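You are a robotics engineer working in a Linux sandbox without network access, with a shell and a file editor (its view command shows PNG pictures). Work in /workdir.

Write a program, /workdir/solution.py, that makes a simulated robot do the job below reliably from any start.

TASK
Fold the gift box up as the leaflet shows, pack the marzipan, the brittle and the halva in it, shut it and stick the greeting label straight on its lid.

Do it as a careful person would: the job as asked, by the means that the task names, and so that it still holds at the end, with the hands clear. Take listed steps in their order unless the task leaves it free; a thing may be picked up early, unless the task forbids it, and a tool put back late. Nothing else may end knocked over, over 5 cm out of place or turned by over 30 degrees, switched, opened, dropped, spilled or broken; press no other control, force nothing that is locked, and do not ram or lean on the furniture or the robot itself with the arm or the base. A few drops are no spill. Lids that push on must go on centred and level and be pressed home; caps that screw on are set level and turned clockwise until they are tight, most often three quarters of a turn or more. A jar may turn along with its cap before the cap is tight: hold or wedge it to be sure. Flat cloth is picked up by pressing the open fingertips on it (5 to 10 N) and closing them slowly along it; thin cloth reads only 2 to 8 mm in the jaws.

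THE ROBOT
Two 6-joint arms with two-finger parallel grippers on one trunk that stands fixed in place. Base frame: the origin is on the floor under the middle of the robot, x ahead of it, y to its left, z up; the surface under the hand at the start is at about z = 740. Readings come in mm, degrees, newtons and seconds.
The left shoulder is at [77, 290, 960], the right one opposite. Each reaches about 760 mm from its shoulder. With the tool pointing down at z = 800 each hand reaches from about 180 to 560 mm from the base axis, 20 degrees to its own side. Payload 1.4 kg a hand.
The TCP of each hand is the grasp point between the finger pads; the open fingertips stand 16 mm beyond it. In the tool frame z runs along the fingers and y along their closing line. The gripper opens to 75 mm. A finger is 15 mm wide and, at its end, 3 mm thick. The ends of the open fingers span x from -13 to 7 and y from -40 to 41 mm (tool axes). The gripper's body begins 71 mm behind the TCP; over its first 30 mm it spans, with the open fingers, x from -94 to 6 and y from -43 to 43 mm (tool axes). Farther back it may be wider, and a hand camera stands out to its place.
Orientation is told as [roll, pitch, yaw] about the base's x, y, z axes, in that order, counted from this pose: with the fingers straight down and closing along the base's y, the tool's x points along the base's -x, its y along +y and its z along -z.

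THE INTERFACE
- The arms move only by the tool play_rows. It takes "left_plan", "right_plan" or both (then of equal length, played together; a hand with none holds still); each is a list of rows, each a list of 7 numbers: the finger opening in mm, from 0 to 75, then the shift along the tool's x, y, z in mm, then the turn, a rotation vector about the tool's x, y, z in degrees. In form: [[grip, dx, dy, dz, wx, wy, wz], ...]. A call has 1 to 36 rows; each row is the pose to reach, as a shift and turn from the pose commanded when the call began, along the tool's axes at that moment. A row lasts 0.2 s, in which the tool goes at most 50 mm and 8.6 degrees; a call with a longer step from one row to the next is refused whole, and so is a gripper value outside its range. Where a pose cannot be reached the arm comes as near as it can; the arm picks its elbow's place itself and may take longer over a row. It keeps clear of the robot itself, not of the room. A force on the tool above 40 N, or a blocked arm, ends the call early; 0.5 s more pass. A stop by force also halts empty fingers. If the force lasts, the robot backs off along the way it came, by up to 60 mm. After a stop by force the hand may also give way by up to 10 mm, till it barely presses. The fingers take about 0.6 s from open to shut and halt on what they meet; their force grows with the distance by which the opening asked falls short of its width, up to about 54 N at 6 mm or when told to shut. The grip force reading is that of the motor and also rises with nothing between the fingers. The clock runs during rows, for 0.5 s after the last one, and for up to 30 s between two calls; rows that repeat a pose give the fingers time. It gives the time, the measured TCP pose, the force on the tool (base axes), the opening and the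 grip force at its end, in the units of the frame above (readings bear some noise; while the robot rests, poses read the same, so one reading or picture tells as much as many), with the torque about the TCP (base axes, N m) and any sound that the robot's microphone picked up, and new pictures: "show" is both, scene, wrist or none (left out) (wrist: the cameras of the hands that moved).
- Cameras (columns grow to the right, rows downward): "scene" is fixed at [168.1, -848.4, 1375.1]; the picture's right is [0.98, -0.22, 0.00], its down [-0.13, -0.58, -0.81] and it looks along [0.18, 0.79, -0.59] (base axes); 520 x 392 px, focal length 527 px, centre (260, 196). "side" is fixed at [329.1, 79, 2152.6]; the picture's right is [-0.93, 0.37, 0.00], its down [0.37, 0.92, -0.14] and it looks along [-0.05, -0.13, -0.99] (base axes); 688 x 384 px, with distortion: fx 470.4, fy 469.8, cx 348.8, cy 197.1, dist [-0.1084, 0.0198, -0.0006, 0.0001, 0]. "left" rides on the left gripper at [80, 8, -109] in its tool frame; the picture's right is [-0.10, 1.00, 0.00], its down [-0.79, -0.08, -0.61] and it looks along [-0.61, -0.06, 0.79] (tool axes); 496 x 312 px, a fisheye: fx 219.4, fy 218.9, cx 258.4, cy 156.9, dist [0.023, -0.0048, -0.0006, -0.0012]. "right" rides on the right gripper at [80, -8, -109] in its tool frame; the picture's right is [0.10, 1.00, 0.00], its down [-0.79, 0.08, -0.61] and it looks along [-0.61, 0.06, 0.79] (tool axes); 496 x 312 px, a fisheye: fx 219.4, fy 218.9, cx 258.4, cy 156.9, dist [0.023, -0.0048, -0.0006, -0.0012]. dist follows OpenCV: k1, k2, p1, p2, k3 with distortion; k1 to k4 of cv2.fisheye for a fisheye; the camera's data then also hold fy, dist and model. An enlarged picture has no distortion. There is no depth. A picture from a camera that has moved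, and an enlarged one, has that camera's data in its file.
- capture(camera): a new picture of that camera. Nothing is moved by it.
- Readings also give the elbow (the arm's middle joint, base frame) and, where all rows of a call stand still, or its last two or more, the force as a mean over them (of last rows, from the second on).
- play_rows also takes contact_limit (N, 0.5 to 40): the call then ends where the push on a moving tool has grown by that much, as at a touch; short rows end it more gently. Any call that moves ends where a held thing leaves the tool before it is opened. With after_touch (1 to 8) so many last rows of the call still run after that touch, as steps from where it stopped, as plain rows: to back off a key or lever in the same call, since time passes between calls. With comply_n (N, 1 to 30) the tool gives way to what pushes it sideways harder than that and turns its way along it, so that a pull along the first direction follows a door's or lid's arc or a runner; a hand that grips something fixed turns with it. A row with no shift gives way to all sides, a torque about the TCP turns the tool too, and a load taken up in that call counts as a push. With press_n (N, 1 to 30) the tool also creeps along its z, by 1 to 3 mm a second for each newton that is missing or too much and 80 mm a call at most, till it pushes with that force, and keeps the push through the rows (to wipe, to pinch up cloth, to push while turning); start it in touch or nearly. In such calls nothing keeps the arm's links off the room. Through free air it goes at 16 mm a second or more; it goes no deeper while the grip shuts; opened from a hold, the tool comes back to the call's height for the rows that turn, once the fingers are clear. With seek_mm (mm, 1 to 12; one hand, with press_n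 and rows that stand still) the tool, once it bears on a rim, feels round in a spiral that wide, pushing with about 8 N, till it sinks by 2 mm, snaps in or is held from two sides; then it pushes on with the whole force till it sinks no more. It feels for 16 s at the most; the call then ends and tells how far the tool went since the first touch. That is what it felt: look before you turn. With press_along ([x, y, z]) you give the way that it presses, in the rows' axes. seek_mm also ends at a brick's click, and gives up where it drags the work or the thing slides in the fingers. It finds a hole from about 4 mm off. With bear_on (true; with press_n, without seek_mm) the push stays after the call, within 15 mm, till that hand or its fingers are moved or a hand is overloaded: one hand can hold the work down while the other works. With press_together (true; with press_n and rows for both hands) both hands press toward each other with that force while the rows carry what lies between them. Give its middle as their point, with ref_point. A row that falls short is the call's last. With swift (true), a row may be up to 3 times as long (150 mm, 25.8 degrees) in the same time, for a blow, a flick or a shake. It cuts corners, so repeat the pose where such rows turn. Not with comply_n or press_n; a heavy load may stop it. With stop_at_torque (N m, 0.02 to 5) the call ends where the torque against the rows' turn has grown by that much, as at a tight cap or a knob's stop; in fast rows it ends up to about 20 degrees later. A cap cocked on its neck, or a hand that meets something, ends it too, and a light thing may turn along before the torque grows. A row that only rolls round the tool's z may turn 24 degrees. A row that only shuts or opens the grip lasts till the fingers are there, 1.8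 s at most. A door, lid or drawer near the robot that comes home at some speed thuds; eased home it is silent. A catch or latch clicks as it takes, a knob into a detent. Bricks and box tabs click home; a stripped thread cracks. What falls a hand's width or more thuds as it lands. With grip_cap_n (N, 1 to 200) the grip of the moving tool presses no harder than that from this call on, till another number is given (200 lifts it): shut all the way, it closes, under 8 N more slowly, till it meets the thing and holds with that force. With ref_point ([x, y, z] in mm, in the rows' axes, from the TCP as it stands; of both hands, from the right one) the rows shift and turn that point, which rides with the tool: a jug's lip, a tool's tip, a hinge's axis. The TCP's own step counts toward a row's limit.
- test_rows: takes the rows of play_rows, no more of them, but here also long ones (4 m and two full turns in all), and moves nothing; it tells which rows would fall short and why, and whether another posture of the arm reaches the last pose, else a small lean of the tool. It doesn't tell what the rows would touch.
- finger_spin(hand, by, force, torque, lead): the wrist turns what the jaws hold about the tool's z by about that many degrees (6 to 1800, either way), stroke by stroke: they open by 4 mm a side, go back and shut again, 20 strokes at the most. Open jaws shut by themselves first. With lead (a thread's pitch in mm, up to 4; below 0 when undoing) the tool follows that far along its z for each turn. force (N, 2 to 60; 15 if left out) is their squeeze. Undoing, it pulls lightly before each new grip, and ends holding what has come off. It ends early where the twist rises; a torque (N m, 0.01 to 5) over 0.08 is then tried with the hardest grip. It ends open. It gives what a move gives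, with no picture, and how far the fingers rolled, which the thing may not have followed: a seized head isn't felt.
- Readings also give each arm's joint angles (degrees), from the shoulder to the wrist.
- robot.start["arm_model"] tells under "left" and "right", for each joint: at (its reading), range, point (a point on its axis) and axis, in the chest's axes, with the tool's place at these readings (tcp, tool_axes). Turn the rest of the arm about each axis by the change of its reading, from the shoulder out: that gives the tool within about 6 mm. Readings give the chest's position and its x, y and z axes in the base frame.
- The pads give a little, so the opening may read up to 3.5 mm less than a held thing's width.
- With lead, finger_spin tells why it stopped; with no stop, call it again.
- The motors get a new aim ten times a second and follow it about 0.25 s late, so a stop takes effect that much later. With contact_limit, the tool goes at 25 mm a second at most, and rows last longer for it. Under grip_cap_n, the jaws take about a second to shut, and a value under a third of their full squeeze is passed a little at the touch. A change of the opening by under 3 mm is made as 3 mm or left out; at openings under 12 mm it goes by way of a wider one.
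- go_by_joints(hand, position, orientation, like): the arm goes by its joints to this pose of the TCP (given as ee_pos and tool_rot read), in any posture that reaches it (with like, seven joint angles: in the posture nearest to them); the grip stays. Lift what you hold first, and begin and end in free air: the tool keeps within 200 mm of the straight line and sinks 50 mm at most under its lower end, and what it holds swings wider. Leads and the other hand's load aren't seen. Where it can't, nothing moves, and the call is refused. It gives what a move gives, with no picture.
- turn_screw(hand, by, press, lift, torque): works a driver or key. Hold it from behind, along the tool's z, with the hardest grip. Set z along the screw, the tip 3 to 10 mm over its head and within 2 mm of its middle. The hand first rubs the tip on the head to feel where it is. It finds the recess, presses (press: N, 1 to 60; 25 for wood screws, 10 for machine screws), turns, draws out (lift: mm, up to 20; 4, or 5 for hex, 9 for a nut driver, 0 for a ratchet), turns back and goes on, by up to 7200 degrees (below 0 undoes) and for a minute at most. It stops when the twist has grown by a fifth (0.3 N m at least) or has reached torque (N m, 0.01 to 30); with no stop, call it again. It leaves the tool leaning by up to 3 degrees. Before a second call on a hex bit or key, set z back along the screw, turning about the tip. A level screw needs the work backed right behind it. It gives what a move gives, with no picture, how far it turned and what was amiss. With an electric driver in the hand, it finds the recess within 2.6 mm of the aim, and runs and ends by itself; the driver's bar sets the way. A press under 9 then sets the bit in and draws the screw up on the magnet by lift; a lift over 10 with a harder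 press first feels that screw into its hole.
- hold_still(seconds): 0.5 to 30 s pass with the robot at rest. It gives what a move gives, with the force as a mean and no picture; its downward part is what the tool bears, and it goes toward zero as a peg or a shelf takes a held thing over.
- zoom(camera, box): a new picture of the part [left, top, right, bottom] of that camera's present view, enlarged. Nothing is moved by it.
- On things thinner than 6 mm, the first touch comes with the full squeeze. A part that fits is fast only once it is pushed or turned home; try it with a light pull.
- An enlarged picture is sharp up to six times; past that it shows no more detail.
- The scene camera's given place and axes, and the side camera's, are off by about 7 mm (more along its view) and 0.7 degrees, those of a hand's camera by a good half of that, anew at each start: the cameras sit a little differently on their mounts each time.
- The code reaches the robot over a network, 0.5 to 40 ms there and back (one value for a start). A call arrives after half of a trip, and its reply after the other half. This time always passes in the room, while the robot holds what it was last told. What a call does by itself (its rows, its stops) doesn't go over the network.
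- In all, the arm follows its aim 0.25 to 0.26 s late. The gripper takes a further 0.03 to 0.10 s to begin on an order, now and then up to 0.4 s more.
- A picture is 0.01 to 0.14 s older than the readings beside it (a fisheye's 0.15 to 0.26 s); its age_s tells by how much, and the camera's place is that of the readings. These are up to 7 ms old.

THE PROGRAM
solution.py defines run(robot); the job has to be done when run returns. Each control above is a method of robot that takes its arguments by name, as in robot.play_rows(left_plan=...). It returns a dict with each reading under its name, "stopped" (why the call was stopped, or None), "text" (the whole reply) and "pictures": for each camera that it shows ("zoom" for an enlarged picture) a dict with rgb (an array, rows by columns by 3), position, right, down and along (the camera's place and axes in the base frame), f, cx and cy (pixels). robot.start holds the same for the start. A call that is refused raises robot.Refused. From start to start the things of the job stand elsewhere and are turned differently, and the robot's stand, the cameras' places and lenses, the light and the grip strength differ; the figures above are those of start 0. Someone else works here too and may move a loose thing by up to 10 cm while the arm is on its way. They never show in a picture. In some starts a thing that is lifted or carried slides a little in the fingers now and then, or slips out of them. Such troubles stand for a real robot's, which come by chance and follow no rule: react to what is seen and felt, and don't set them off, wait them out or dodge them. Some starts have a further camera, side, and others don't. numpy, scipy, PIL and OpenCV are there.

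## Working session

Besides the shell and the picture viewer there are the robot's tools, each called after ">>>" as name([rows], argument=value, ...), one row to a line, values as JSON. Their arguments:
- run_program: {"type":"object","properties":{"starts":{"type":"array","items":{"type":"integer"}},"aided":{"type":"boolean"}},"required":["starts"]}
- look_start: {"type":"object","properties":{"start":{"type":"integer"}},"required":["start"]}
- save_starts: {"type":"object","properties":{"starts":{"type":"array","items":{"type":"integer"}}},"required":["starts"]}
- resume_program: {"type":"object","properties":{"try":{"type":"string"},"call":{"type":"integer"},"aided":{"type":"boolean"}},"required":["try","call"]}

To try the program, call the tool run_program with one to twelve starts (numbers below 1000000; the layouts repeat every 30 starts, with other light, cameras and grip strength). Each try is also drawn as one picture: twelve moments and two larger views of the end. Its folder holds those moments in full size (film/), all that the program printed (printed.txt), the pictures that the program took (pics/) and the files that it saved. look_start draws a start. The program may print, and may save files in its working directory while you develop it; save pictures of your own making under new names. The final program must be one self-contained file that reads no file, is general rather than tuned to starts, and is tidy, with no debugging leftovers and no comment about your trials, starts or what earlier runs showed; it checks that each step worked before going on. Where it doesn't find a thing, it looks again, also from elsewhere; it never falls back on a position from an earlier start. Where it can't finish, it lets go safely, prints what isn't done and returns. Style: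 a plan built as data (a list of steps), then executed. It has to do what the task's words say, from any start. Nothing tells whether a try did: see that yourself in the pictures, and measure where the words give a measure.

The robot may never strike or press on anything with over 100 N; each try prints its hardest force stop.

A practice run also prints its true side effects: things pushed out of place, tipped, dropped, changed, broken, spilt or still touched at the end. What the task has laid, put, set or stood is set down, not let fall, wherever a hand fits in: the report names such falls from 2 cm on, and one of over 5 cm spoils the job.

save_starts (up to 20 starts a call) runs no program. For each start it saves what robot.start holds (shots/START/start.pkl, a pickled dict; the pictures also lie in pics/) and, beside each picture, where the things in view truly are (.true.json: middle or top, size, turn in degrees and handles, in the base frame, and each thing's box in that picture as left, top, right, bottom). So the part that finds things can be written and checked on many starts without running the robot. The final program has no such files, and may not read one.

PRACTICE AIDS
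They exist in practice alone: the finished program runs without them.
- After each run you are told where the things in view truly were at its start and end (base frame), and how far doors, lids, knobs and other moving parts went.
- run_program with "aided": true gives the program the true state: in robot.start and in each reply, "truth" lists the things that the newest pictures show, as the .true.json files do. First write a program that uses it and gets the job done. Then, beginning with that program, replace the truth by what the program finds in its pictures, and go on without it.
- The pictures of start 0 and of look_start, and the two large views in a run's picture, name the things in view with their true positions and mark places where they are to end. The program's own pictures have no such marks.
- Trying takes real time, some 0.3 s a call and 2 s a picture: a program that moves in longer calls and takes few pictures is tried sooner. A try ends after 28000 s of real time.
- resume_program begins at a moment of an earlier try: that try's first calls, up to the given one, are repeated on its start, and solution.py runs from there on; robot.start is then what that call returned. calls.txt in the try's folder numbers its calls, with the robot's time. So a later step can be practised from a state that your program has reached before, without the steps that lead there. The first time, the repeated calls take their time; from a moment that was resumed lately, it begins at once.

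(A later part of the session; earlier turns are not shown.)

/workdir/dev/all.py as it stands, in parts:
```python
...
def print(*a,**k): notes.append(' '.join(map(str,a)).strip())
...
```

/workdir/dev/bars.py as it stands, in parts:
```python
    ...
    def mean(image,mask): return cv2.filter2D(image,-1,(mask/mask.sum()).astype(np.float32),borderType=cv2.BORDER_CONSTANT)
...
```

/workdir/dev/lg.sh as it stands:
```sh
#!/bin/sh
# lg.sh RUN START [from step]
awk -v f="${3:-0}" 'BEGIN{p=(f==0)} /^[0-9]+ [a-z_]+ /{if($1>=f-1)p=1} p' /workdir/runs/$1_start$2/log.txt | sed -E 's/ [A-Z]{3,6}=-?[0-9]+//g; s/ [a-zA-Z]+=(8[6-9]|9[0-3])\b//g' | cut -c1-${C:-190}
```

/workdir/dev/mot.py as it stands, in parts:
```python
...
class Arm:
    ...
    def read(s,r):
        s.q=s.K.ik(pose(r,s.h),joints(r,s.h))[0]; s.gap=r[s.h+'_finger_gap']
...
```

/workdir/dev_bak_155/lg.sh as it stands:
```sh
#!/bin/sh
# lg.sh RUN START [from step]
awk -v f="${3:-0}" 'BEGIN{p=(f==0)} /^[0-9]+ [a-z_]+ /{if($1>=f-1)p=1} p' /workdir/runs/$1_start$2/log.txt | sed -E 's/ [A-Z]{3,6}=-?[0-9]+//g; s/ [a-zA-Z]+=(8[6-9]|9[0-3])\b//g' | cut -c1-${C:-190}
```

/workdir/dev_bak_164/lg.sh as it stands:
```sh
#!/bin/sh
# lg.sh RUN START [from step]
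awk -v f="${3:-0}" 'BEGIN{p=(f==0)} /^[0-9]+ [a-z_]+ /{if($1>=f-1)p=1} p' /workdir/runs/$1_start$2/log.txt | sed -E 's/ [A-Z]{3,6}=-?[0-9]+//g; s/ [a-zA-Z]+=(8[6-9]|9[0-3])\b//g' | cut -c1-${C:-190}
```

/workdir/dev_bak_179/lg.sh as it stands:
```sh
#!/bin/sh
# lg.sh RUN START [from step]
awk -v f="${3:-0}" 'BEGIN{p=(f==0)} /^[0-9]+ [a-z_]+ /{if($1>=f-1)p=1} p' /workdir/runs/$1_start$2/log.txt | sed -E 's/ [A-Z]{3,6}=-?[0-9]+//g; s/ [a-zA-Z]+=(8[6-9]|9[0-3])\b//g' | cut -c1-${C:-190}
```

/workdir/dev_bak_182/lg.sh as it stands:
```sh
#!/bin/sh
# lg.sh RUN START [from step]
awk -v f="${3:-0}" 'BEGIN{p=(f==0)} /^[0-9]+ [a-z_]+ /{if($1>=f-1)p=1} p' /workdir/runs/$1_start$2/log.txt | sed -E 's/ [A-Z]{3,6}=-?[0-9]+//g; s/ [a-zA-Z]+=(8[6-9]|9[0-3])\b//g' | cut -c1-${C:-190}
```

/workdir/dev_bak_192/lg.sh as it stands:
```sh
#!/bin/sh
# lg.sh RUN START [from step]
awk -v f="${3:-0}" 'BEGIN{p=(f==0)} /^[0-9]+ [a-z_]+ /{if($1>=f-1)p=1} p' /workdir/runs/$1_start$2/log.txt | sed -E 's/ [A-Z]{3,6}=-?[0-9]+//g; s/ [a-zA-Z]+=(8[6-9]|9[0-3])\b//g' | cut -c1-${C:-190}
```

>>> run_program(starts=[85,86,87,88,89,61], aided=true)

```text
start 85: the program ran to its end; ended at 982 s after 421 calls; force stops 0; side effects: none; picture: runs/193_start85/film.png
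truly, at the start (base frame, mm): gift box middle [353.0, -28.0, 741.0], turned -98.0 degrees; marzipan middle [530.0, 301.0, 757.0], turned -23.0 degrees; gift box inside top [357.0, -29.0, 743.0], turned -98.0 degrees; brittle middle [557.0, 378.0, 756.0], turned -19.0 degrees; halva middle [584.0, 456.0, 757.0], turned -15.0 degrees; greeting label middle [479.0, -349.0, 815.0], turned -63.0 degrees; gift box right outer wall middle [335.0, -157.0, 741.0], turned to 0.0 degrees (shut 90.0, open 0.0); gift box front wall middle [261.0, -15.0, 741.0], turned to 0.0 degrees (shut 90.0, open 0.0); gift box right front ear middle [245.0, -137.0, 741.0], turned to -0.0 degrees (shut 90.0, open 0.0); gift box right wall top middle [330.0, -191.0, 741.0], turned to 0.0 degrees (shut 90.0, open 0.0); gift box back wall middle [445.0, -41.0, 741.0], turned to -0.0 degrees (shut 90.0, open 0.0); gift box right back ear middle [427.0, -162.0, 741.0], turned to 0.0 degrees (shut 90.0, open 0.0); gift box right inner wall middle [326.0, -225.0, 741.0], turned to 0.0 degrees (shut 90.0, open 0.0); gift box left outer wall middle [371.0, 101.0, 741.0], turned to 0.0 degrees (shut 90.0, open 0.0); gift box left front ear middle [279.0, 106.0, 741.0], turned to -0.0 degrees (shut 90.0, open 0.0); gift box left back ear middle [460.0, 81.0, 741.0], turned to 0.0 degrees (shut 90.0, open 0.0)
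truly, at the end (base frame, mm): gift box middle [384.0, -29.0, 741.0], turned -83.0 degrees; marzipan middle [382.0, 32.0, 752.0], turned 4.0 degrees; gift box inside top [388.0, -28.0, 743.0], turned -83.0 degrees; brittle middle [392.0, -80.0, 751.0], turned 5.0 degrees; halva middle [386.0, -21.0, 752.0], turned 5.0 degrees; greeting label middle [386.0, -32.0, 804.0], turned -84.0 degrees; gift box right wall top middle [396.0, -123.0, 805.0], turned to 78.9 degrees (shut 90.0, open 0.0); gift box left wall top middle [372.0, 66.0, 805.0], turned to 90.0 degrees (shut 90.0, open 0.0); gift box left front ear middle [338.0, 62.0, 772.0], turned to 89.5 degrees (shut 90.0, open 0.0); gift box left outer wall middle [372.0, 69.0, 773.0], turned to 89.6 degrees (shut 90.0, open 0.0); gift box left lid wing middle [374.0, 57.0, 779.0], turned to 91.2 degrees (shut 90.0, open 0.0); gift box right front ear middle [362.0, -127.0, 772.0], turned to 89.6 degrees (shut 90.0, open 0.0); gift box right outer wall middle [396.0, -126.0, 773.0], turned to 89.7 degrees (shut 90.0, open 0.0); gift box right lid wing middle [395.0, -113.0, 779.0], turned to 94.7 degrees (shut 90.0, open 0.0); gift box right inner wall middle [395.0, -119.0, 775.0], turned to 100.3 degrees (shut 90.0, open 0.0); gift box left inner wall middle [373.0, 62.0, 773.0], turned to 89.3 degrees (shut 90.0, open 0.0)
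truly, parts that move: gift box right outer wall turns from 90 (shut) to 0 (open) degrees: 0 at the start, 0 to 90.4 on the way, 89.7 at the end; gift box front wall turns from 90 (shut) to 0 (open) degrees: 0 at the start, 0 to 146.2 on the way, 89.4 at the end; gift box right front ear turns from 90 (shut) to 0 (open) degrees: -0 at the start, -27.4 to 149.3 on the way, 89.6 at the end; gift box right wall top turns from 90 (shut) to 0 (open) degrees: 0 at the start, 0 to 87.7 on the way, 78.9 at the end; gift box back wall turns from 90 (shut) to 0 (open) degrees: -0 at the start, -0 to 139.7 on the way, 90.9 at the end; gift box right back ear turns from 90 (shut) to 0 (open) degrees: 0 at the start, 0 to 148.5 on the way, 89.6 at the end; gift box right inner wall turns from 90 (shut) to 0 (open) degrees: 0 at the start, -1 to 102.5 on the way, 100.3 at the end; gift box left outer wall turns from 90 (shut) to 0 (open) degrees: 0 at the start, -0.1 to 90.4 on the way, 89.6 at the end
DONE 421 label 2,-3,62,-1,2 6,61,10,-3,0 3,-51,10,-2,0 4,8,10,-2,0 []

start 86: the program ran to its end; ended at 991 s after 431 calls; force stops 1, the hardest at 40 N; side effects: none; picture: runs/193_start86/film.png
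truly, at the start (base frame, mm): gift box middle [288.0, 24.0, 741.0], turned -116.0 degrees; marzipan middle [234.0, 349.0, 757.0], turned -92.0 degrees; gift box inside top [292.0, 22.0, 743.0], turned -116.0 degrees; brittle middle [316.0, 351.0, 756.0], turned -88.0 degrees; halva middle [398.0, 353.0, 757.0], turned -84.0 degrees; greeting label middle [424.0, -353.0, 815.0], turned -89.0 degrees; sweets board middle [316.0, 351.0, 744.0], turned -88.0 degrees; gift box left inner wall middle [376.0, 202.0, 741.0], turned to 0.0 degrees (shut 90.0, open 0.0); gift box right outer wall middle [231.0, -93.0, 741.0], turned to 0.0 degrees (shut 90.0, open 0.0); gift box left wall top middle [361.0, 171.0, 741.0], turned to 0.0 degrees (shut 90.0, open 0.0); gift box right back ear middle [316.0, -127.0, 741.0], turned to 0.0 degrees (shut 90.0, open 0.0); gift box right wall top middle [215.0, -124.0, 741.0], turned to 0.0 degrees (shut 90.0, open 0.0); gift box back wall middle [372.0, -18.0, 741.0], turned to -0.0 degrees (shut 90.0, open 0.0); gift box left front ear middle [260.0, 174.0, 741.0], turned to -0.0 degrees (shut 90.0, open 0.0); gift box right front ear middle [152.0, -46.0, 741.0], turned to -0.0 degrees (shut 90.0, open 0.0); gift box front wall middle [205.0, 64.0, 741.0], turned to 0.0 degrees (shut 90.0, open 0.0)
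truly, at the end (base frame, mm): gift box middle [387.0, -11.0, 741.0], turned -82.0 degrees; marzipan middle [382.0, 45.0, 752.0], turned 7.0 degrees; brittle middle [398.0, -64.0, 751.0], turned -171.0 degrees; halva middle [390.0, -6.0, 752.0], turned -171.0 degrees; greeting label middle [386.0, -10.0, 804.0], turned -82.0 degrees; gift box left wall top middle [374.0, 83.0, 805.0], turned to 89.7 degrees (shut 90.0, open 0.0); gift box right wall top middle [399.0, -105.0, 805.0], turned to 82.7 degrees (shut 90.0, open 0.0); gift box left front ear middle [340.0, 79.0, 772.0], turned to 89.5 degrees (shut 90.0, open 0.0); gift box left lid wing middle [375.0, 75.0, 779.0], turned to 90.8 degrees (shut 90.0, open 0.0); gift box left outer wall middle [373.0, 87.0, 773.0], turned to 89.6 degrees (shut 90.0, open 0.0); gift box left inner wall middle [374.0, 80.0, 774.0], turned to 89.7 degrees (shut 90.0, open 0.0); gift box right front ear middle [365.0, -110.0, 772.0], turned to 89.5 degrees (shut 90.0, open 0.0); gift box right outer wall middle [400.0, -109.0, 773.0], turned to 89.6 degrees (shut 90.0, open 0.0); gift box right lid wing middle [398.0, -95.0, 779.0], turned to 95.2 degrees (shut 90.0, open 0.0); gift box right inner wall middle [399.0, -102.0, 774.0], turned to 96.5 degrees (shut 90.0, open 0.0); gift box left back ear middle [407.0, 88.0, 771.0], turned to 89.6 degrees (shut 90.0, open 0.0)
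truly, parts that move: gift box left inner wall turns from 90 (shut) to 0 (open) degrees: 0 at the start, 0 to 89.8 on the way, 89.7 at the end; gift box right outer wall turns from 90 (shut) to 0 (open) degrees: 0 at the start, -0.1 to 90.4 on the way, 89.6 at the end; gift box left wall top turns from 90 (shut) to 0 (open) degrees: 0 at the start, 0 to 98.6 on the way, 89.7 at the end; gift box right back ear turns from 90 (shut) to 0 (open) degrees: 0 at the start, -1 to 145 on the way, 89.6 at the end; gift box right wall top turns from 90 (shut) to 0 (open) degrees: 0 at the start, 0 to 96 on the way, 82.7 at the end; gift box back wall turns from 90 (shut) to 0 (open) degrees: -0 at the start, -0.2 to 139.5 on the way, 91 at the end; gift box left front ear turns from 90 (shut) to 0 (open) degrees: -0 at the start, -38.9 to 142.9 on the way, 89.5 at the end; gift box right front ear turns from 90 (shut) to 0 (open) degrees: -0 at the start, -38.4 to 146.7 on the way, 89.5 at the end
DONE 431 label 1,1,62,1,2 4,56,10,-0,0 6,-54,10,-178,0 5,5,10,-178,0 []

start 87: the program ran to its end; ended at 1009 s after 444 calls; force stops 0; side effects: none; picture: runs/193_start87/film.png
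truly, at the start (base frame, mm): gift box middle [310.0, -24.0, 741.0], turned -80.0 degrees; marzipan middle [519.0, 235.0, 757.0], turned 38.0 degrees; gift box inside top [314.0, -23.0, 743.0], turned -80.0 degrees; brittle middle [464.0, 296.0, 756.0], turned 42.0 degrees; halva middle [409.0, 357.0, 757.0], turned 46.0 degrees; greeting label middle [472.0, -388.0, 815.0], turned -75.0 degrees; gift box front wall middle [219.0, -39.0, 741.0], turned to 0.0 degrees (shut 90.0, open 0.0); gift box right front ear middle [241.0, -160.0, 741.0], turned to -0.0 degrees (shut 90.0, open 0.0); gift box right outer wall middle [332.0, -152.0, 741.0], turned to 0.0 degrees (shut 90.0, open 0.0); gift box left inner wall middle [276.0, 173.0, 741.0], turned to 0.0 degrees (shut 90.0, open 0.0); gift box back wall middle [402.0, -8.0, 741.0], turned to -0.0 degrees (shut 90.0, open 0.0); gift box left wall top middle [282.0, 139.0, 741.0], turned to 0.0 degrees (shut 90.0, open 0.0); gift box right wall top middle [338.0, -186.0, 741.0], turned to 0.0 degrees (shut 90.0, open 0.0); gift box left front ear middle [199.0, 81.0, 741.0], turned to -0.0 degrees (shut 90.0, open 0.0); gift box left outer wall middle [288.0, 104.0, 741.0], turned to 0.0 degrees (shut 90.0, open 0.0); gift box left back ear middle [380.0, 112.0, 741.0], turned to 0.0 degrees (shut 90.0, open 0.0)
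truly, at the end (base frame, mm): gift box middle [386.0, -20.0, 741.0], turned -81.0 degrees; marzipan middle [379.0, 39.0, 752.0], turned 5.0 degrees; gift box inside top [390.0, -19.0, 743.0], turned -81.0 degrees; brittle middle [393.0, -66.0, 751.0], turned 9.0 degrees; halva middle [384.0, -10.0, 752.0], turned 8.0 degrees; greeting label middle [382.0, -11.0, 804.0], turned -82.0 degrees; gift box left wall top middle [372.0, 74.0, 805.0], turned to 88.1 degrees (shut 90.0, open 0.0); gift box right wall top middle [400.0, -114.0, 805.0], turned to 87.4 degrees (shut 90.0, open 0.0); gift box left front ear middle [338.0, 69.0, 772.0], turned to 89.5 degrees (shut 90.0, open 0.0); gift box left outer wall middle [372.0, 78.0, 773.0], turned to 89.6 degrees (shut 90.0, open 0.0); gift box left lid wing middle [374.0, 64.0, 779.0], turned to 94.9 degrees (shut 90.0, open 0.0); gift box right front ear middle [366.0, -119.0, 772.0], turned to 89.5 degrees (shut 90.0, open 0.0); gift box right outer wall middle [401.0, -117.0, 773.0], turned to 89.6 degrees (shut 90.0, open 0.0); gift box right lid wing middle [399.0, -104.0, 779.0], turned to 93.2 degrees (shut 90.0, open 0.0); gift box left inner wall middle [373.0, 71.0, 774.0], turned to 91.3 degrees (shut 90.0, open 0.0); gift box right inner wall middle [400.0, -110.0, 774.0], turned to 91.9 degrees (shut 90.0, open 0.0)
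truly, parts that move: gift box front wall turns from 90 (shut) to 0 (open) degrees: 0 at the start, -0.1 to 137.9 on the way, 89.4 at the end; gift box right front ear turns from 90 (shut) to 0 (open) degrees: -0 at the start, -6.3 to 147.4 on the way, 89.5 at the end; gift box right outer wall turns from 90 (shut) to 0 (open) degrees: 0 at the start, 0 to 90.5 on the way, 89.6 at the end; gift box left inner wall turns from 90 (shut) to 0 (open) degrees: 0 at the start, -0.1 to 109.4 on the way, 91.3 at the end; gift box back wall turns from 90 (shut) to 0 (open) degrees: -0 at the start, -0 to 138.6 on the way, 91 at the end; gift box left wall top turns from 90 (shut) to 0 (open) degrees: 0 at the start, 0 to 98.8 on the way, 88.1 at the end; gift box right wall top turns from 90 (shut) to 0 (open) degrees: 0 at the start, 0 to 90.7 on the way, 87.4 at the end; gift box left front ear turns from 90 (shut) to 0 (open) degrees: -0 at the start, -7.3 to 145.3 on the way, 89.5 at the end
DONE 444 label -2,10,62,-1,2 3,60,10,-4,0 1,-46,10,0,0 0,10,10,-1,0 []

start 88: the program ran to its end; ended at 971 s after 438 calls; force stops 0; side effects: none; picture: runs/193_start88/film.png
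truly, at the start (base frame, mm): gift box middle [329.0, 10.0, 741.0], turned -86.0 degrees; marzipan middle [449.0, 361.0, 757.0], turned -63.0 degrees; gift box inside top [333.0, 10.0, 743.0], turned -86.0 degrees; brittle middle [519.0, 404.0, 756.0], turned -59.0 degrees; halva middle [589.0, 447.0, 757.0], turned -55.0 degrees; greeting label middle [449.0, -298.0, 815.0], turned -61.0 degrees; gift box front wall middle [237.0, 4.0, 741.0], turned to -0.0 degrees (shut 90.0, open 0.0); gift box right front ear middle [246.0, -118.0, 741.0], turned to -0.0 degrees (shut 90.0, open 0.0); gift box right outer wall middle [338.0, -120.0, 741.0], turned to 0.0 degrees (shut 90.0, open 0.0); gift box right wall top middle [341.0, -154.0, 741.0], turned to 0.0 degrees (shut 90.0, open 0.0); gift box right inner wall middle [343.0, -189.0, 741.0], turned to 0.0 degrees (shut 90.0, open 0.0); gift box back wall middle [422.0, 17.0, 741.0], turned to -0.0 degrees (shut 90.0, open 0.0); gift box right back ear middle [429.0, -106.0, 741.0], turned to 0.0 degrees (shut 90.0, open 0.0); gift box left front ear middle [229.0, 126.0, 741.0], turned to -0.0 degrees (shut 90.0, open 0.0); gift box left outer wall middle [320.0, 140.0, 741.0], turned to 0.0 degrees (shut 90.0, open 0.0); gift box left wall top middle [318.0, 175.0, 741.0], turned to 0.0 degrees (shut 90.0, open 0.0)
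truly, at the end (base frame, mm): gift box middle [378.0, -30.0, 741.0], turned -84.0 degrees; marzipan middle [375.0, 28.0, 752.0], turned 4.0 degrees; gift box inside top [382.0, -30.0, 743.0], turned -84.0 degrees; brittle middle [386.0, -83.0, 751.0], turned 4.0 degrees; halva middle [376.0, -23.0, 752.0], turned 5.0 degrees; greeting label middle [374.0, -27.0, 804.0], turned -85.0 degrees; gift box left wall top middle [369.0, 65.0, 805.0], turned to 89.9 degrees (shut 90.0, open 0.0); gift box right wall top middle [387.0, -125.0, 805.0], turned to 87.8 degrees (shut 90.0, open 0.0); gift box left lid wing middle [370.0, 56.0, 779.0], turned to 90.9 degrees (shut 90.0, open 0.0); gift box left front ear middle [334.0, 61.0, 772.0], turned to 89.5 degrees (shut 90.0, open 0.0); gift box left outer wall middle [368.0, 68.0, 773.0], turned to 89.6 degrees (shut 90.0, open 0.0); gift box left inner wall middle [369.0, 61.0, 774.0], turned to 89.4 degrees (shut 90.0, open 0.0); gift box right outer wall middle [388.0, -128.0, 773.0], turned to 89.6 degrees (shut 90.0, open 0.0); gift box right front ear middle [353.0, -128.0, 772.0], turned to 89.5 degrees (shut 90.0, open 0.0); gift box right lid wing middle [387.0, -115.0, 779.0], turned to 93.1 degrees (shut 90.0, open 0.0); gift box right inner wall middle [387.0, -121.0, 774.0], turned to 91.6 degrees (shut 90.0, open 0.0)
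truly, parts that move: gift box front wall turns from 90 (shut) to 0 (open) degrees: -0 at the start, -0 to 148.6 on the way, 89.4 at the end; gift box right front ear turns from 90 (shut) to 0 (open) degrees: -0 at the start, -35.1 to 146 on the way, 89.5 at the end; gift box right outer wall turns from 90 (shut) to 0 (open) degrees: 0 at the start, 0 to 90.4 on the way, 89.6 at the end; gift box right wall top turns from 90 (shut) to 0 (open) degrees: 0 at the start, 0 to 94.5 on the way, 87.8 at the end; gift box right inner wall turns from 90 (shut) to 0 (open) degrees: 0 at the start, 0 to 109.6 on the way, 91.6 at the end; gift box back wall turns from 90 (shut) to 0 (open) degrees: -0 at the start, -0 to 137.9 on the way, 91 at the end; gift box right back ear turns from 90 (shut) to 0 (open) degrees: 0 at the start, -2.8 to 148 on the way, 89.6 at the end; gift box left front ear turns from 90 (shut) to 0 (open) degrees: -0 at the start, -35.9 to 145.9 on the way, 89.5 at the end
DONE 438 label -3,3,62,-1,2 4,58,10,-2,0 3,-53,10,-2,0 -0,7,10,-1,0 []

start 89: the program ran to its end; ended at 1056 s after 464 calls; force stops 0; side effects: none; picture: runs/193_start89/film.png
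truly, at the start (base frame, mm): gift box middle [428.0, -21.0, 741.0], turned -73.0 degrees; marzipan middle [554.0, 326.0, 757.0], turned -114.0 degrees; gift box inside top [432.0, -19.0, 743.0], turned -73.0 degrees; brittle middle [632.0, 298.0, 756.0], turned -110.0 degrees; halva middle [709.0, 271.0, 757.0], turned -106.0 degrees; greeting label middle [573.0, -425.0, 815.0], turned -109.0 degrees; gift box left inner wall middle [372.0, 170.0, 741.0], turned to 0.0 degrees (shut 90.0, open 0.0); gift box left wall top middle [381.0, 137.0, 741.0], turned to 0.0 degrees (shut 90.0, open 0.0); gift box left outer wall middle [391.0, 104.0, 741.0], turned to 0.0 degrees (shut 90.0, open 0.0); gift box front wall middle [339.0, -47.0, 741.0], turned to 0.0 degrees (shut 90.0, open 0.0); gift box right front ear middle [375.0, -164.0, 741.0], turned to -0.0 degrees (shut 90.0, open 0.0); gift box left back ear middle [481.0, 123.0, 741.0], turned to 0.0 degrees (shut 90.0, open 0.0); gift box left front ear middle [305.0, 71.0, 741.0], turned to -0.0 degrees (shut 90.0, open 0.0); gift box right outer wall middle [465.0, -145.0, 741.0], turned to 0.0 degrees (shut 90.0, open 0.0); gift box right wall top middle [475.0, -179.0, 741.0], turned to 0.0 degrees (shut 90.0, open 0.0); gift box left lid wing middle [575.0, 138.0, 741.0], turned to 0.0 degrees (shut 90.0, open 0.0)
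truly, at the end (base frame, mm): gift box middle [371.0, -25.0, 741.0], turned -87.0 degrees; marzipan middle [371.0, 35.0, 752.0], turned -179.0 degrees; gift box inside top [375.0, -25.0, 743.0], turned -87.0 degrees; brittle middle [375.0, -75.0, 751.0], turned 180.0 degrees; halva middle [372.0, -13.0, 752.0], turned -178.0 degrees; greeting label middle [373.0, -31.0, 804.0], turned -88.0 degrees; gift box left wall top middle [366.0, 70.0, 805.0], turned to 88.1 degrees (shut 90.0, open 0.0); gift box right wall top middle [376.0, -120.0, 805.0], turned to 85.8 degrees (shut 90.0, open 0.0); gift box left front ear middle [332.0, 68.0, 772.0], turned to 89.5 degrees (shut 90.0, open 0.0); gift box left outer wall middle [366.0, 73.0, 773.0], turned to 89.6 degrees (shut 90.0, open 0.0); gift box left lid wing middle [367.0, 60.0, 779.0], turned to 95.5 degrees (shut 90.0, open 0.0); gift box right lid wing middle [376.0, -111.0, 779.0], turned to 92.0 degrees (shut 90.0, open 0.0); gift box right outer wall middle [376.0, -124.0, 773.0], turned to 89.6 degrees (shut 90.0, open 0.0); gift box left inner wall middle [367.0, 66.0, 774.0], turned to 91.2 degrees (shut 90.0, open 0.0); gift box right inner wall middle [376.0, -116.0, 774.0], turned to 93.5 degrees (shut 90.0, open 0.0); gift box left back ear middle [400.0, 72.0, 771.0], turned to 89.6 degrees (shut 90.0, open 0.0)
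truly, parts that move: gift box left inner wall turns from 90 (shut) to 0 (open) degrees: 0 at the start, 0 to 109.7 on the way, 91.2 at the end; gift box left wall top turns from 90 (shut) to 0 (open) degrees: 0 at the start, 0 to 98.6 on the way, 88.1 at the end; gift box left outer wall turns from 90 (shut) to 0 (open) degrees: 0 at the start, 0 to 90.4 on the way, 89.6 at the end; gift box front wall turns from 90 (shut) to 0 (open) degrees: 0 at the start, 0 to 150.3 on the way, 89.3 at the end; gift box right front ear turns from 90 (shut) to 0 (open) degrees: -0 at the start, -41.9 to 147.8 on the way, 89.5 at the end; gift box left back ear turns from 90 (shut) to 0 (open) degrees: 0 at the start, 0 to 143.9 on the way, 89.6 at the end; gift box left front ear turns from 90 (shut) to 0 (open) degrees: -0 at the start, -42.4 to 146.2 on the way, 89.5 at the end; gift box right outer wall turns from 90 (shut) to 0 (open) degrees: 0 at the start, -0.1 to 90.4 on the way, 89.6 at the end
DONE 464 label 2,-6,62,-1,2 4,60,10,178,0 2,-50,10,177,0 2,12,10,179,0 []

start 61: the program ran to its end; ended at 1126 s after 487 calls; force stops 1, the hardest at 40 N; side effects: none; picture: runs/193_start61/film.png
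truly, at the start (base frame, mm): gift box middle [379.0, -35.0, 741.0], turned -93.0 degrees; marzipan middle [504.0, 319.0, 757.0], turned -117.0 degrees; gift box inside top [383.0, -35.0, 743.0], turned -93.0 degrees; brittle middle [580.0, 286.0, 756.0], turned -113.0 degrees; halva middle [655.0, 254.0, 757.0], turned -109.0 degrees; greeting label middle [468.0, -422.0, 815.0], turned -89.0 degrees; gift box front wall middle [286.0, -30.0, 741.0], turned to 0.0 degrees (shut 90.0, open 0.0); gift box right front ear middle [281.0, -152.0, 741.0], turned to -0.0 degrees (shut 90.0, open 0.0); gift box right outer wall middle [372.0, -164.0, 741.0], turned to 0.0 degrees (shut 90.0, open 0.0); gift box right wall top middle [370.0, -199.0, 741.0], turned to 0.0 degrees (shut 90.0, open 0.0); gift box right inner wall middle [369.0, -233.0, 741.0], turned to 0.0 degrees (shut 90.0, open 0.0); gift box right back ear middle [464.0, -162.0, 741.0], turned to 0.0 degrees (shut 90.0, open 0.0); gift box back wall middle [472.0, -39.0, 741.0], turned to -0.0 degrees (shut 90.0, open 0.0); gift box left front ear middle [294.0, 92.0, 741.0], turned to -0.0 degrees (shut 90.0, open 0.0); gift box left outer wall middle [386.0, 95.0, 741.0], turned to 0.0 degrees (shut 90.0, open 0.0); gift box left wall top middle [387.0, 130.0, 741.0], turned to 0.0 degrees (shut 90.0, open 0.0)
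truly, at the end (base frame, mm): gift box middle [388.0, -22.0, 741.0], turned -82.0 degrees; marzipan middle [380.0, 37.0, 752.0], turned -172.0 degrees; gift box inside top [392.0, -21.0, 743.0], turned -82.0 degrees; brittle middle [398.0, -74.0, 751.0], turned -174.0 degrees; halva middle [390.0, -13.0, 752.0], turned -172.0 degrees; greeting label middle [390.0, -24.0, 804.0], turned -82.0 degrees; gift box right wall top middle [402.0, -116.0, 805.0], turned to 79.9 degrees (shut 90.0, open 0.0); gift box left wall top middle [375.0, 73.0, 805.0], turned to 88.4 degrees (shut 90.0, open 0.0); gift box right outer wall middle [402.0, -119.0, 773.0], turned to 89.6 degrees (shut 90.0, open 0.0); gift box left lid wing middle [377.0, 64.0, 779.0], turned to 90.9 degrees (shut 90.0, open 0.0); gift box left outer wall middle [375.0, 76.0, 773.0], turned to 89.6 degrees (shut 90.0, open 0.0); gift box right front ear middle [368.0, -121.0, 772.0], turned to 89.6 degrees (shut 90.0, open 0.0); gift box right lid wing middle [400.0, -106.0, 779.0], turned to 95.7 degrees (shut 90.0, open 0.0); gift box left front ear middle [341.0, 68.0, 772.0], turned to 89.5 degrees (shut 90.0, open 0.0); gift box right inner wall middle [401.0, -112.0, 775.0], turned to 99.4 degrees (shut 90.0, open 0.0); gift box left inner wall middle [376.0, 69.0, 774.0], turned to 90.9 degrees (shut 90.0, open 0.0)
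truly, parts that move: gift box front wall turns from 90 (shut) to 0 (open) degrees: 0 at the start, 0 to 149.8 on the way, 89.3 at the end; gift box right front ear turns from 90 (shut) to 0 (open) degrees: -0 at the start, -40.1 to 147.1 on the way, 89.6 at the end; gift box right outer wall turns from 90 (shut) to 0 (open) degrees: 0 at the start, -0.1 to 90.4 on the way, 89.6 at the end; gift box right wall top turns from 90 (shut) to 0 (open) degrees: 0 at the start, 0 to 81.7 on the way, 79.9 at the end; gift box right inner wall turns from 90 (shut) to 0 (open) degrees: 0 at the start, 0 to 110.7 on the way, 99.4 at the end; gift box right back ear turns from 90 (shut) to 0 (open) degrees: 0 at the start, -5.3 to 148.4 on the way, 89.6 at the end; gift box back wall turns from 90 (shut) to 0 (open) degrees: -0 at the start, -0 to 137.8 on the way, 91.1 at the end; gift box left front ear turns from 90 (shut) to 0 (open) degrees: -0 at the start, -40.8 to 144.7 on the way, 89.5 at the end
DONE 487 label 3,-2,62,-0,2 1,60,10,180,0 3,-53,10,178,0 4,9,10,180,0 ['23lock_side@230', '40pack@334']
```

```bash
cd /workdir; for k in 85 87 89; do echo "== $k"; sed -n '/take_label @/,$p' runs/193_start$k/log.txt | grep -v HEARD | cut -c1-130; done; C=150 dev/lg.sh 193 61 23 | grep -v "^   hold\|^to \|HEARD" | sed -n '1,24p;/^3[89] /,/^4[3] /p'
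```

```text
== 85
50 take_label @ 398 385,-28,7,0 FRONT=90 BACK=90 TUCK=81 INNERR=95 EARFR=90 EARBR=90 WINGR=90 earBL=90 earFL=90 innerL=89 lid=91 o
   tilt 28
   HITCH row 21 (row 21: the arm would meet the other arm; short by 23.0 mm and 3.0 degrees) 348,-20,937 F4,-2,1 F-1,-8,1
  look#58 l 288 0.66 d-5,2,1 tuck=81(89)
   1.00 0.72 [ 3.3 -0.  11.5] [ 0.8 35.4  2.3] 11,-2,96,2,36
  look#59 l 279 0.66 d-6,4,1 tuck=81(89)
   1.00 0.76 [ 1.4 -0.6 10.9] [ 2.1 34.8  0.7] 8,-4,92,0,35
51 stick_label @ 414 384,-29,7,0 OUTERR=90 TOPR=73 INNERR=95 EARFR=90 EARBR=90 WINGR=90 back=91 earBL=90 earFL=90 front=89 innerL=
52 smooth_label @ 421 384,-29,7,0 FRONT=90 BACK=90 LID=88 TUCK=81 EARBL=90 EARBR=90 earFL=90 earFR=90 innerL=89 innerR=100 outerL=
== 87
50 take_label @ 414 386,-20,9,0 BACK=90 TUCK=81 OUTERR=90 TOPR=76 INNERR=96 EARFR=90 EARBR=90 WINGR=90 earBL=90 earFL=90 front=89 
   tilt 28
  look#56 l 211 0.71 d-10,-5,-1 tuck=81(89)
   1.00 0.76 [11.  -1.6  6. ] [-0.1 35.7  2.8] 17,3,96,2,36
  look#57 l 247 0.70 d-9,-4,-1 tuck=81(89)
   1.00 0.83 [ 2.4  0.1 12.6] [ 0.7 35.4  0.4] 9,7,102,-1,35
  look#58 l 248 0.71 d-9,-4,-1 tuck=81(89)
   1.00 0.85 [ 0.1 -4.4  9.5] [-0.7 35.8 -0.4] 6,2,100,-1,35
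  look#59 l 221 0.65 d-11,-7,-1 tuck=81(89)
   1.00 0.83 [ 2.8 -1.  13.1] [ 0.1 35.8  0.2] 9,6,104,-1,35
  look#60 l 255 0.72 d-10,-5,-1 tuck=81(89)
   1.00 0.82 [-3.2  0.5 10.5] [-0.4 35.6  0.1] 3,7,100,-1,35
51 stick_label @ 438 386,-20,9,0 OUTERR=90 TOPR=74 INNERR=95 EARFR=90 EARBR=90 WINGR=90 back=91 earBL=90 earFL=90 front=89 innerL=
52 smooth_label @ 444 386,-20,9,0 FRONT=90 BACK=90 LID=89 TUCK=81 EARBL=90 EARBR=90 earFL=90 earFR=90 innerL=91 innerR=92 outerL=9
== 89
50 take_label @ 443 372,-25,3,0 BACK=90 OUTERR=90 TOPR=74 INNERR=96 EARFR=90 EARBR=90 WINGR=90 earBL=90 earFL=90 front=89 innerL=9
   tilt 28
  look#61 l 288 0.75 d-7,0,1 tuck=81(89)
   1.00 0.75 [5.1 3.9 8.1] [-0.6 34.8 -0.3] 11,3,90,0,34
  look#62 l 280 0.68 d-7,0,1 tuck=81(89)
   1.00 0.71 [ 1.2 -1.5 12. ] [ 0.1 34.4 -0.3] 8,-5,92,-1,35
51 stick_label @ 458 371,-25,3,0 OUTERR=90 TOPR=73 INNERR=95 EARFR=90 EARBR=90 WINGR=90 back=91 earBL=90 earFL=90 front=89 innerL=
52 smooth_label @ 464 371,-25,3,0 FRONT=90 BACK=90 LID=88 TUCK=81 EARBL=90 EARBR=90 earFL=90 earFR=90 innerL=91 innerR=94 outerL=9
22 roll_side right @ 210 382,8,5,0 earFL=85 innerR=111 topR=69
   press 6 13 -4,0,22 2,8,3 9.2
   press 9.5 13 -3,-2,21 2,9,3 10.9
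   press 6 13 -1,-1,19 2,9,3 8.8
   press 9.5 13 -2,-0,17 2,8,3 10.9
   press 17 0 1,2,-5 1,5,-2 16.7
   press 13 10 -5,-2,24 -2,7,2 13.9
   press 9.5 10 -4,-2,23 -2,8,2 11.6
   press 6 18 -3,-0,28 -7,6,-4 9.2
   press 9.5 18 -0,1,18 -4,7,1 10.9
   press 6 18 -3,-2,27 -5,7,-2 8.8
   press 9.5 18 -2,-0,24 -3,8,1 10.9
   press 17 0 -1,1,-4 1,7,-4 17.0
   press 13 10 -5,-1,24 -3,7,2 13.9
   press 9.5 10 -7,-3,23 -3,8,2 11.9
   press 6 23 -5,-1,33 -10,5,-6 9.2
   press 17 0 -0,-0,-5 -1,6,-4 17.7
   press 13 10 -5,-2,25 -4,7,2 13.6
   press 9.5 10 -5,-2,24 -4,8,2 11.2
roll the right side over the ears: the tabs did not click
  look#34 lr 1049 0.80 d-6,0,-0 innerR=96(65)
24 recover @ 239 380,8,5,0 earFL=85 innerR=65 outerR=51 topR=40
  look#35 l 605 0.84 d-6,-3,0 innerR=97(65)
25 hold_back_wall left @ 243 379,8,8,0 earFL=85
38 park right @ 322 381,-19,6,0
   spot brittle 0.97 -1,0,1 e -5,0,-8
   reach -5,-0,-5
   spot brittle 0.94 -1,0,1 e -5,-0,-5
   reach 3,-0,3
   gap 41.5 0,-32,0 True 70
39 pick brittle @ 333 381,-19,6,0 innerR=99 topR=80
   HITCH stopped in row 9 (left hand): the held thing left the tool; the commanded pose is now the  558,259,958 F-0,-0,-0 F0,0,-0
pack the brittle: stopped in row 9 (left hand): the held thing left the tool; the commanded pose is now the measured one
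41 recover @ 345 381,-19,6,0 innerR=99 topR=80
42 park right @ 346 381,-19,6,0 topR=80
   spot brittle 0.86 26,3,-4 e -2,-1,-5
   reach -0,-0,0
   spot brittle 0.94 -3,-1,3 e -0,-0,0
   reach -0,2,2
   gap 41.8 0,-32,0 True 64
43 pick brittle @ 356 381,-19,6,0 innerR=99 topR=80
```

```bash
cd /workdir; python3 - <<'E'
import re,glob,numpy as np
rows=[]
for d in sorted(glob.glob('runs/18[78]_*')+glob.glob('runs/193_*')):
    t=open(d+'/log.txt').read(); L=re.findall(r'^   \d\.\d\d (\d\.\d\d) \[(.*?)\] \[(.*?)\] (\S+)$',t,re.M)
    if not L: continue
    m=[np.array(l[1].split(),float) for l in L]; tr=[np.array(l[3].split(','),float) for l in L]
    print(d[-6:],len(L),'first meas',m[0],'true',tr[0][:3],'| last meas',m[-1],'true',tr[-1][:3],'bias',np.round(np.mean([b[:3]-a-[0,0,80] for a,b in zip(m,tr)],0)))
E
```

```text
tart10 2 first meas [-0.1 -1.1 11.7] true [ 8. -2. 96.] | last meas [ 0.6 -0.7 12.1] true [ 9. -2. 98.] bias [ 8. -1.  5.]
tart11 2 first meas [ 4.7 -3.3 13.5] true [12. -7. 94.] | last meas [ 0.9 -0.9 11.7] true [ 8. -5. 92.] bias [ 7. -4.  0.]
tart15 2 first meas [ 6.5 -8.3 12.5] true [ 12.  -6. 100.] | last meas [ 0.5 -1.6 12. ] true [  6.   2. 100.] bias [6. 3. 8.]
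tart16 2 first meas [0.2 3.3 8.7] true [ 8.  3. 94.] | last meas [ 1.1 -0.6 10.2] true [ 8.  2. 98.] bias [7. 1. 7.]
tart17 3 first meas [ 5.8 -7.  13.5] true [ 13.  -3. 100.] | last meas [ 0.5 -0.9 12.1] true [  7.   3. 100.] bias [7. 4. 7.]
tart18 3 first meas [ 9.1 -0.9  9.7] true [16.  3. 98.] | last meas [-1.6 -0.1 10.7] true [  4.   6. 100.] bias [6. 5. 9.]
tart20 2 first meas [ 1.8 -0.9 11.5] true [ 7. -4. 92.] | last meas [-1.3 -0.7 12.4] true [ 3. -3. 94.] bias [ 5. -3.  1.]
tart22 2 first meas [4.7 4.8 7.3] true [12.  6. 92.] | last meas [ 1.3 -0.4 11.5] true [ 9.  1. 96.] bias [8. 1. 5.]
tart23 4 first meas [-2.4  0.1 10.6] true [ 5.  3. 98.] | last meas [-1.1 -0.  10.3] true [ 6.  2. 98.] bias [7. 2. 7.]
tart24 2 first meas [-10.7   4.7   9.1] true [-4. -1. 90.] | last meas [-1.2 -0.3 10.1] true [ 6. -4. 92.] bias [ 7. -5.  1.]
tart61 2 first meas [9.8 2.6 7.4] true [16.  3. 90.] | last meas [ 0.5 -0.6 10.1] true [ 7.  0. 94.] bias [6. 0. 3.]
tart85 2 first meas [ 3.3 -0.  11.5] true [11. -2. 96.] | last meas [ 1.4 -0.6 10.9] true [ 8. -4. 92.] bias [ 7. -3.  3.]
tart86 2 first meas [ 7.5 -1.1 12.7] true [13.  2. 98.] | last meas [ 1.4  1.1 10.7] true [ 6.  3. 96.] bias [5. 2. 5.]
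tart87 5 first meas [11.  -1.6  6. ] true [17.  3. 96.] | last meas [-3.2  0.5 10.5] true [  3.   7. 100.] bias [ 6.  6. 10.]
tart88 5 first meas [ 5.6 -4.1  7.3] true [13. -1. 96.] | last meas [ 0.7  0.1 14.6] true [  7.   5. 104.] bias [6. 5. 9.]
tart89 2 first meas [5.1 3.9 8.1] true [11.  3. 90.] | last meas [ 1.2 -1.5 12. ] true [ 8. -5. 92.] bias [ 6. -2.  1.]
```

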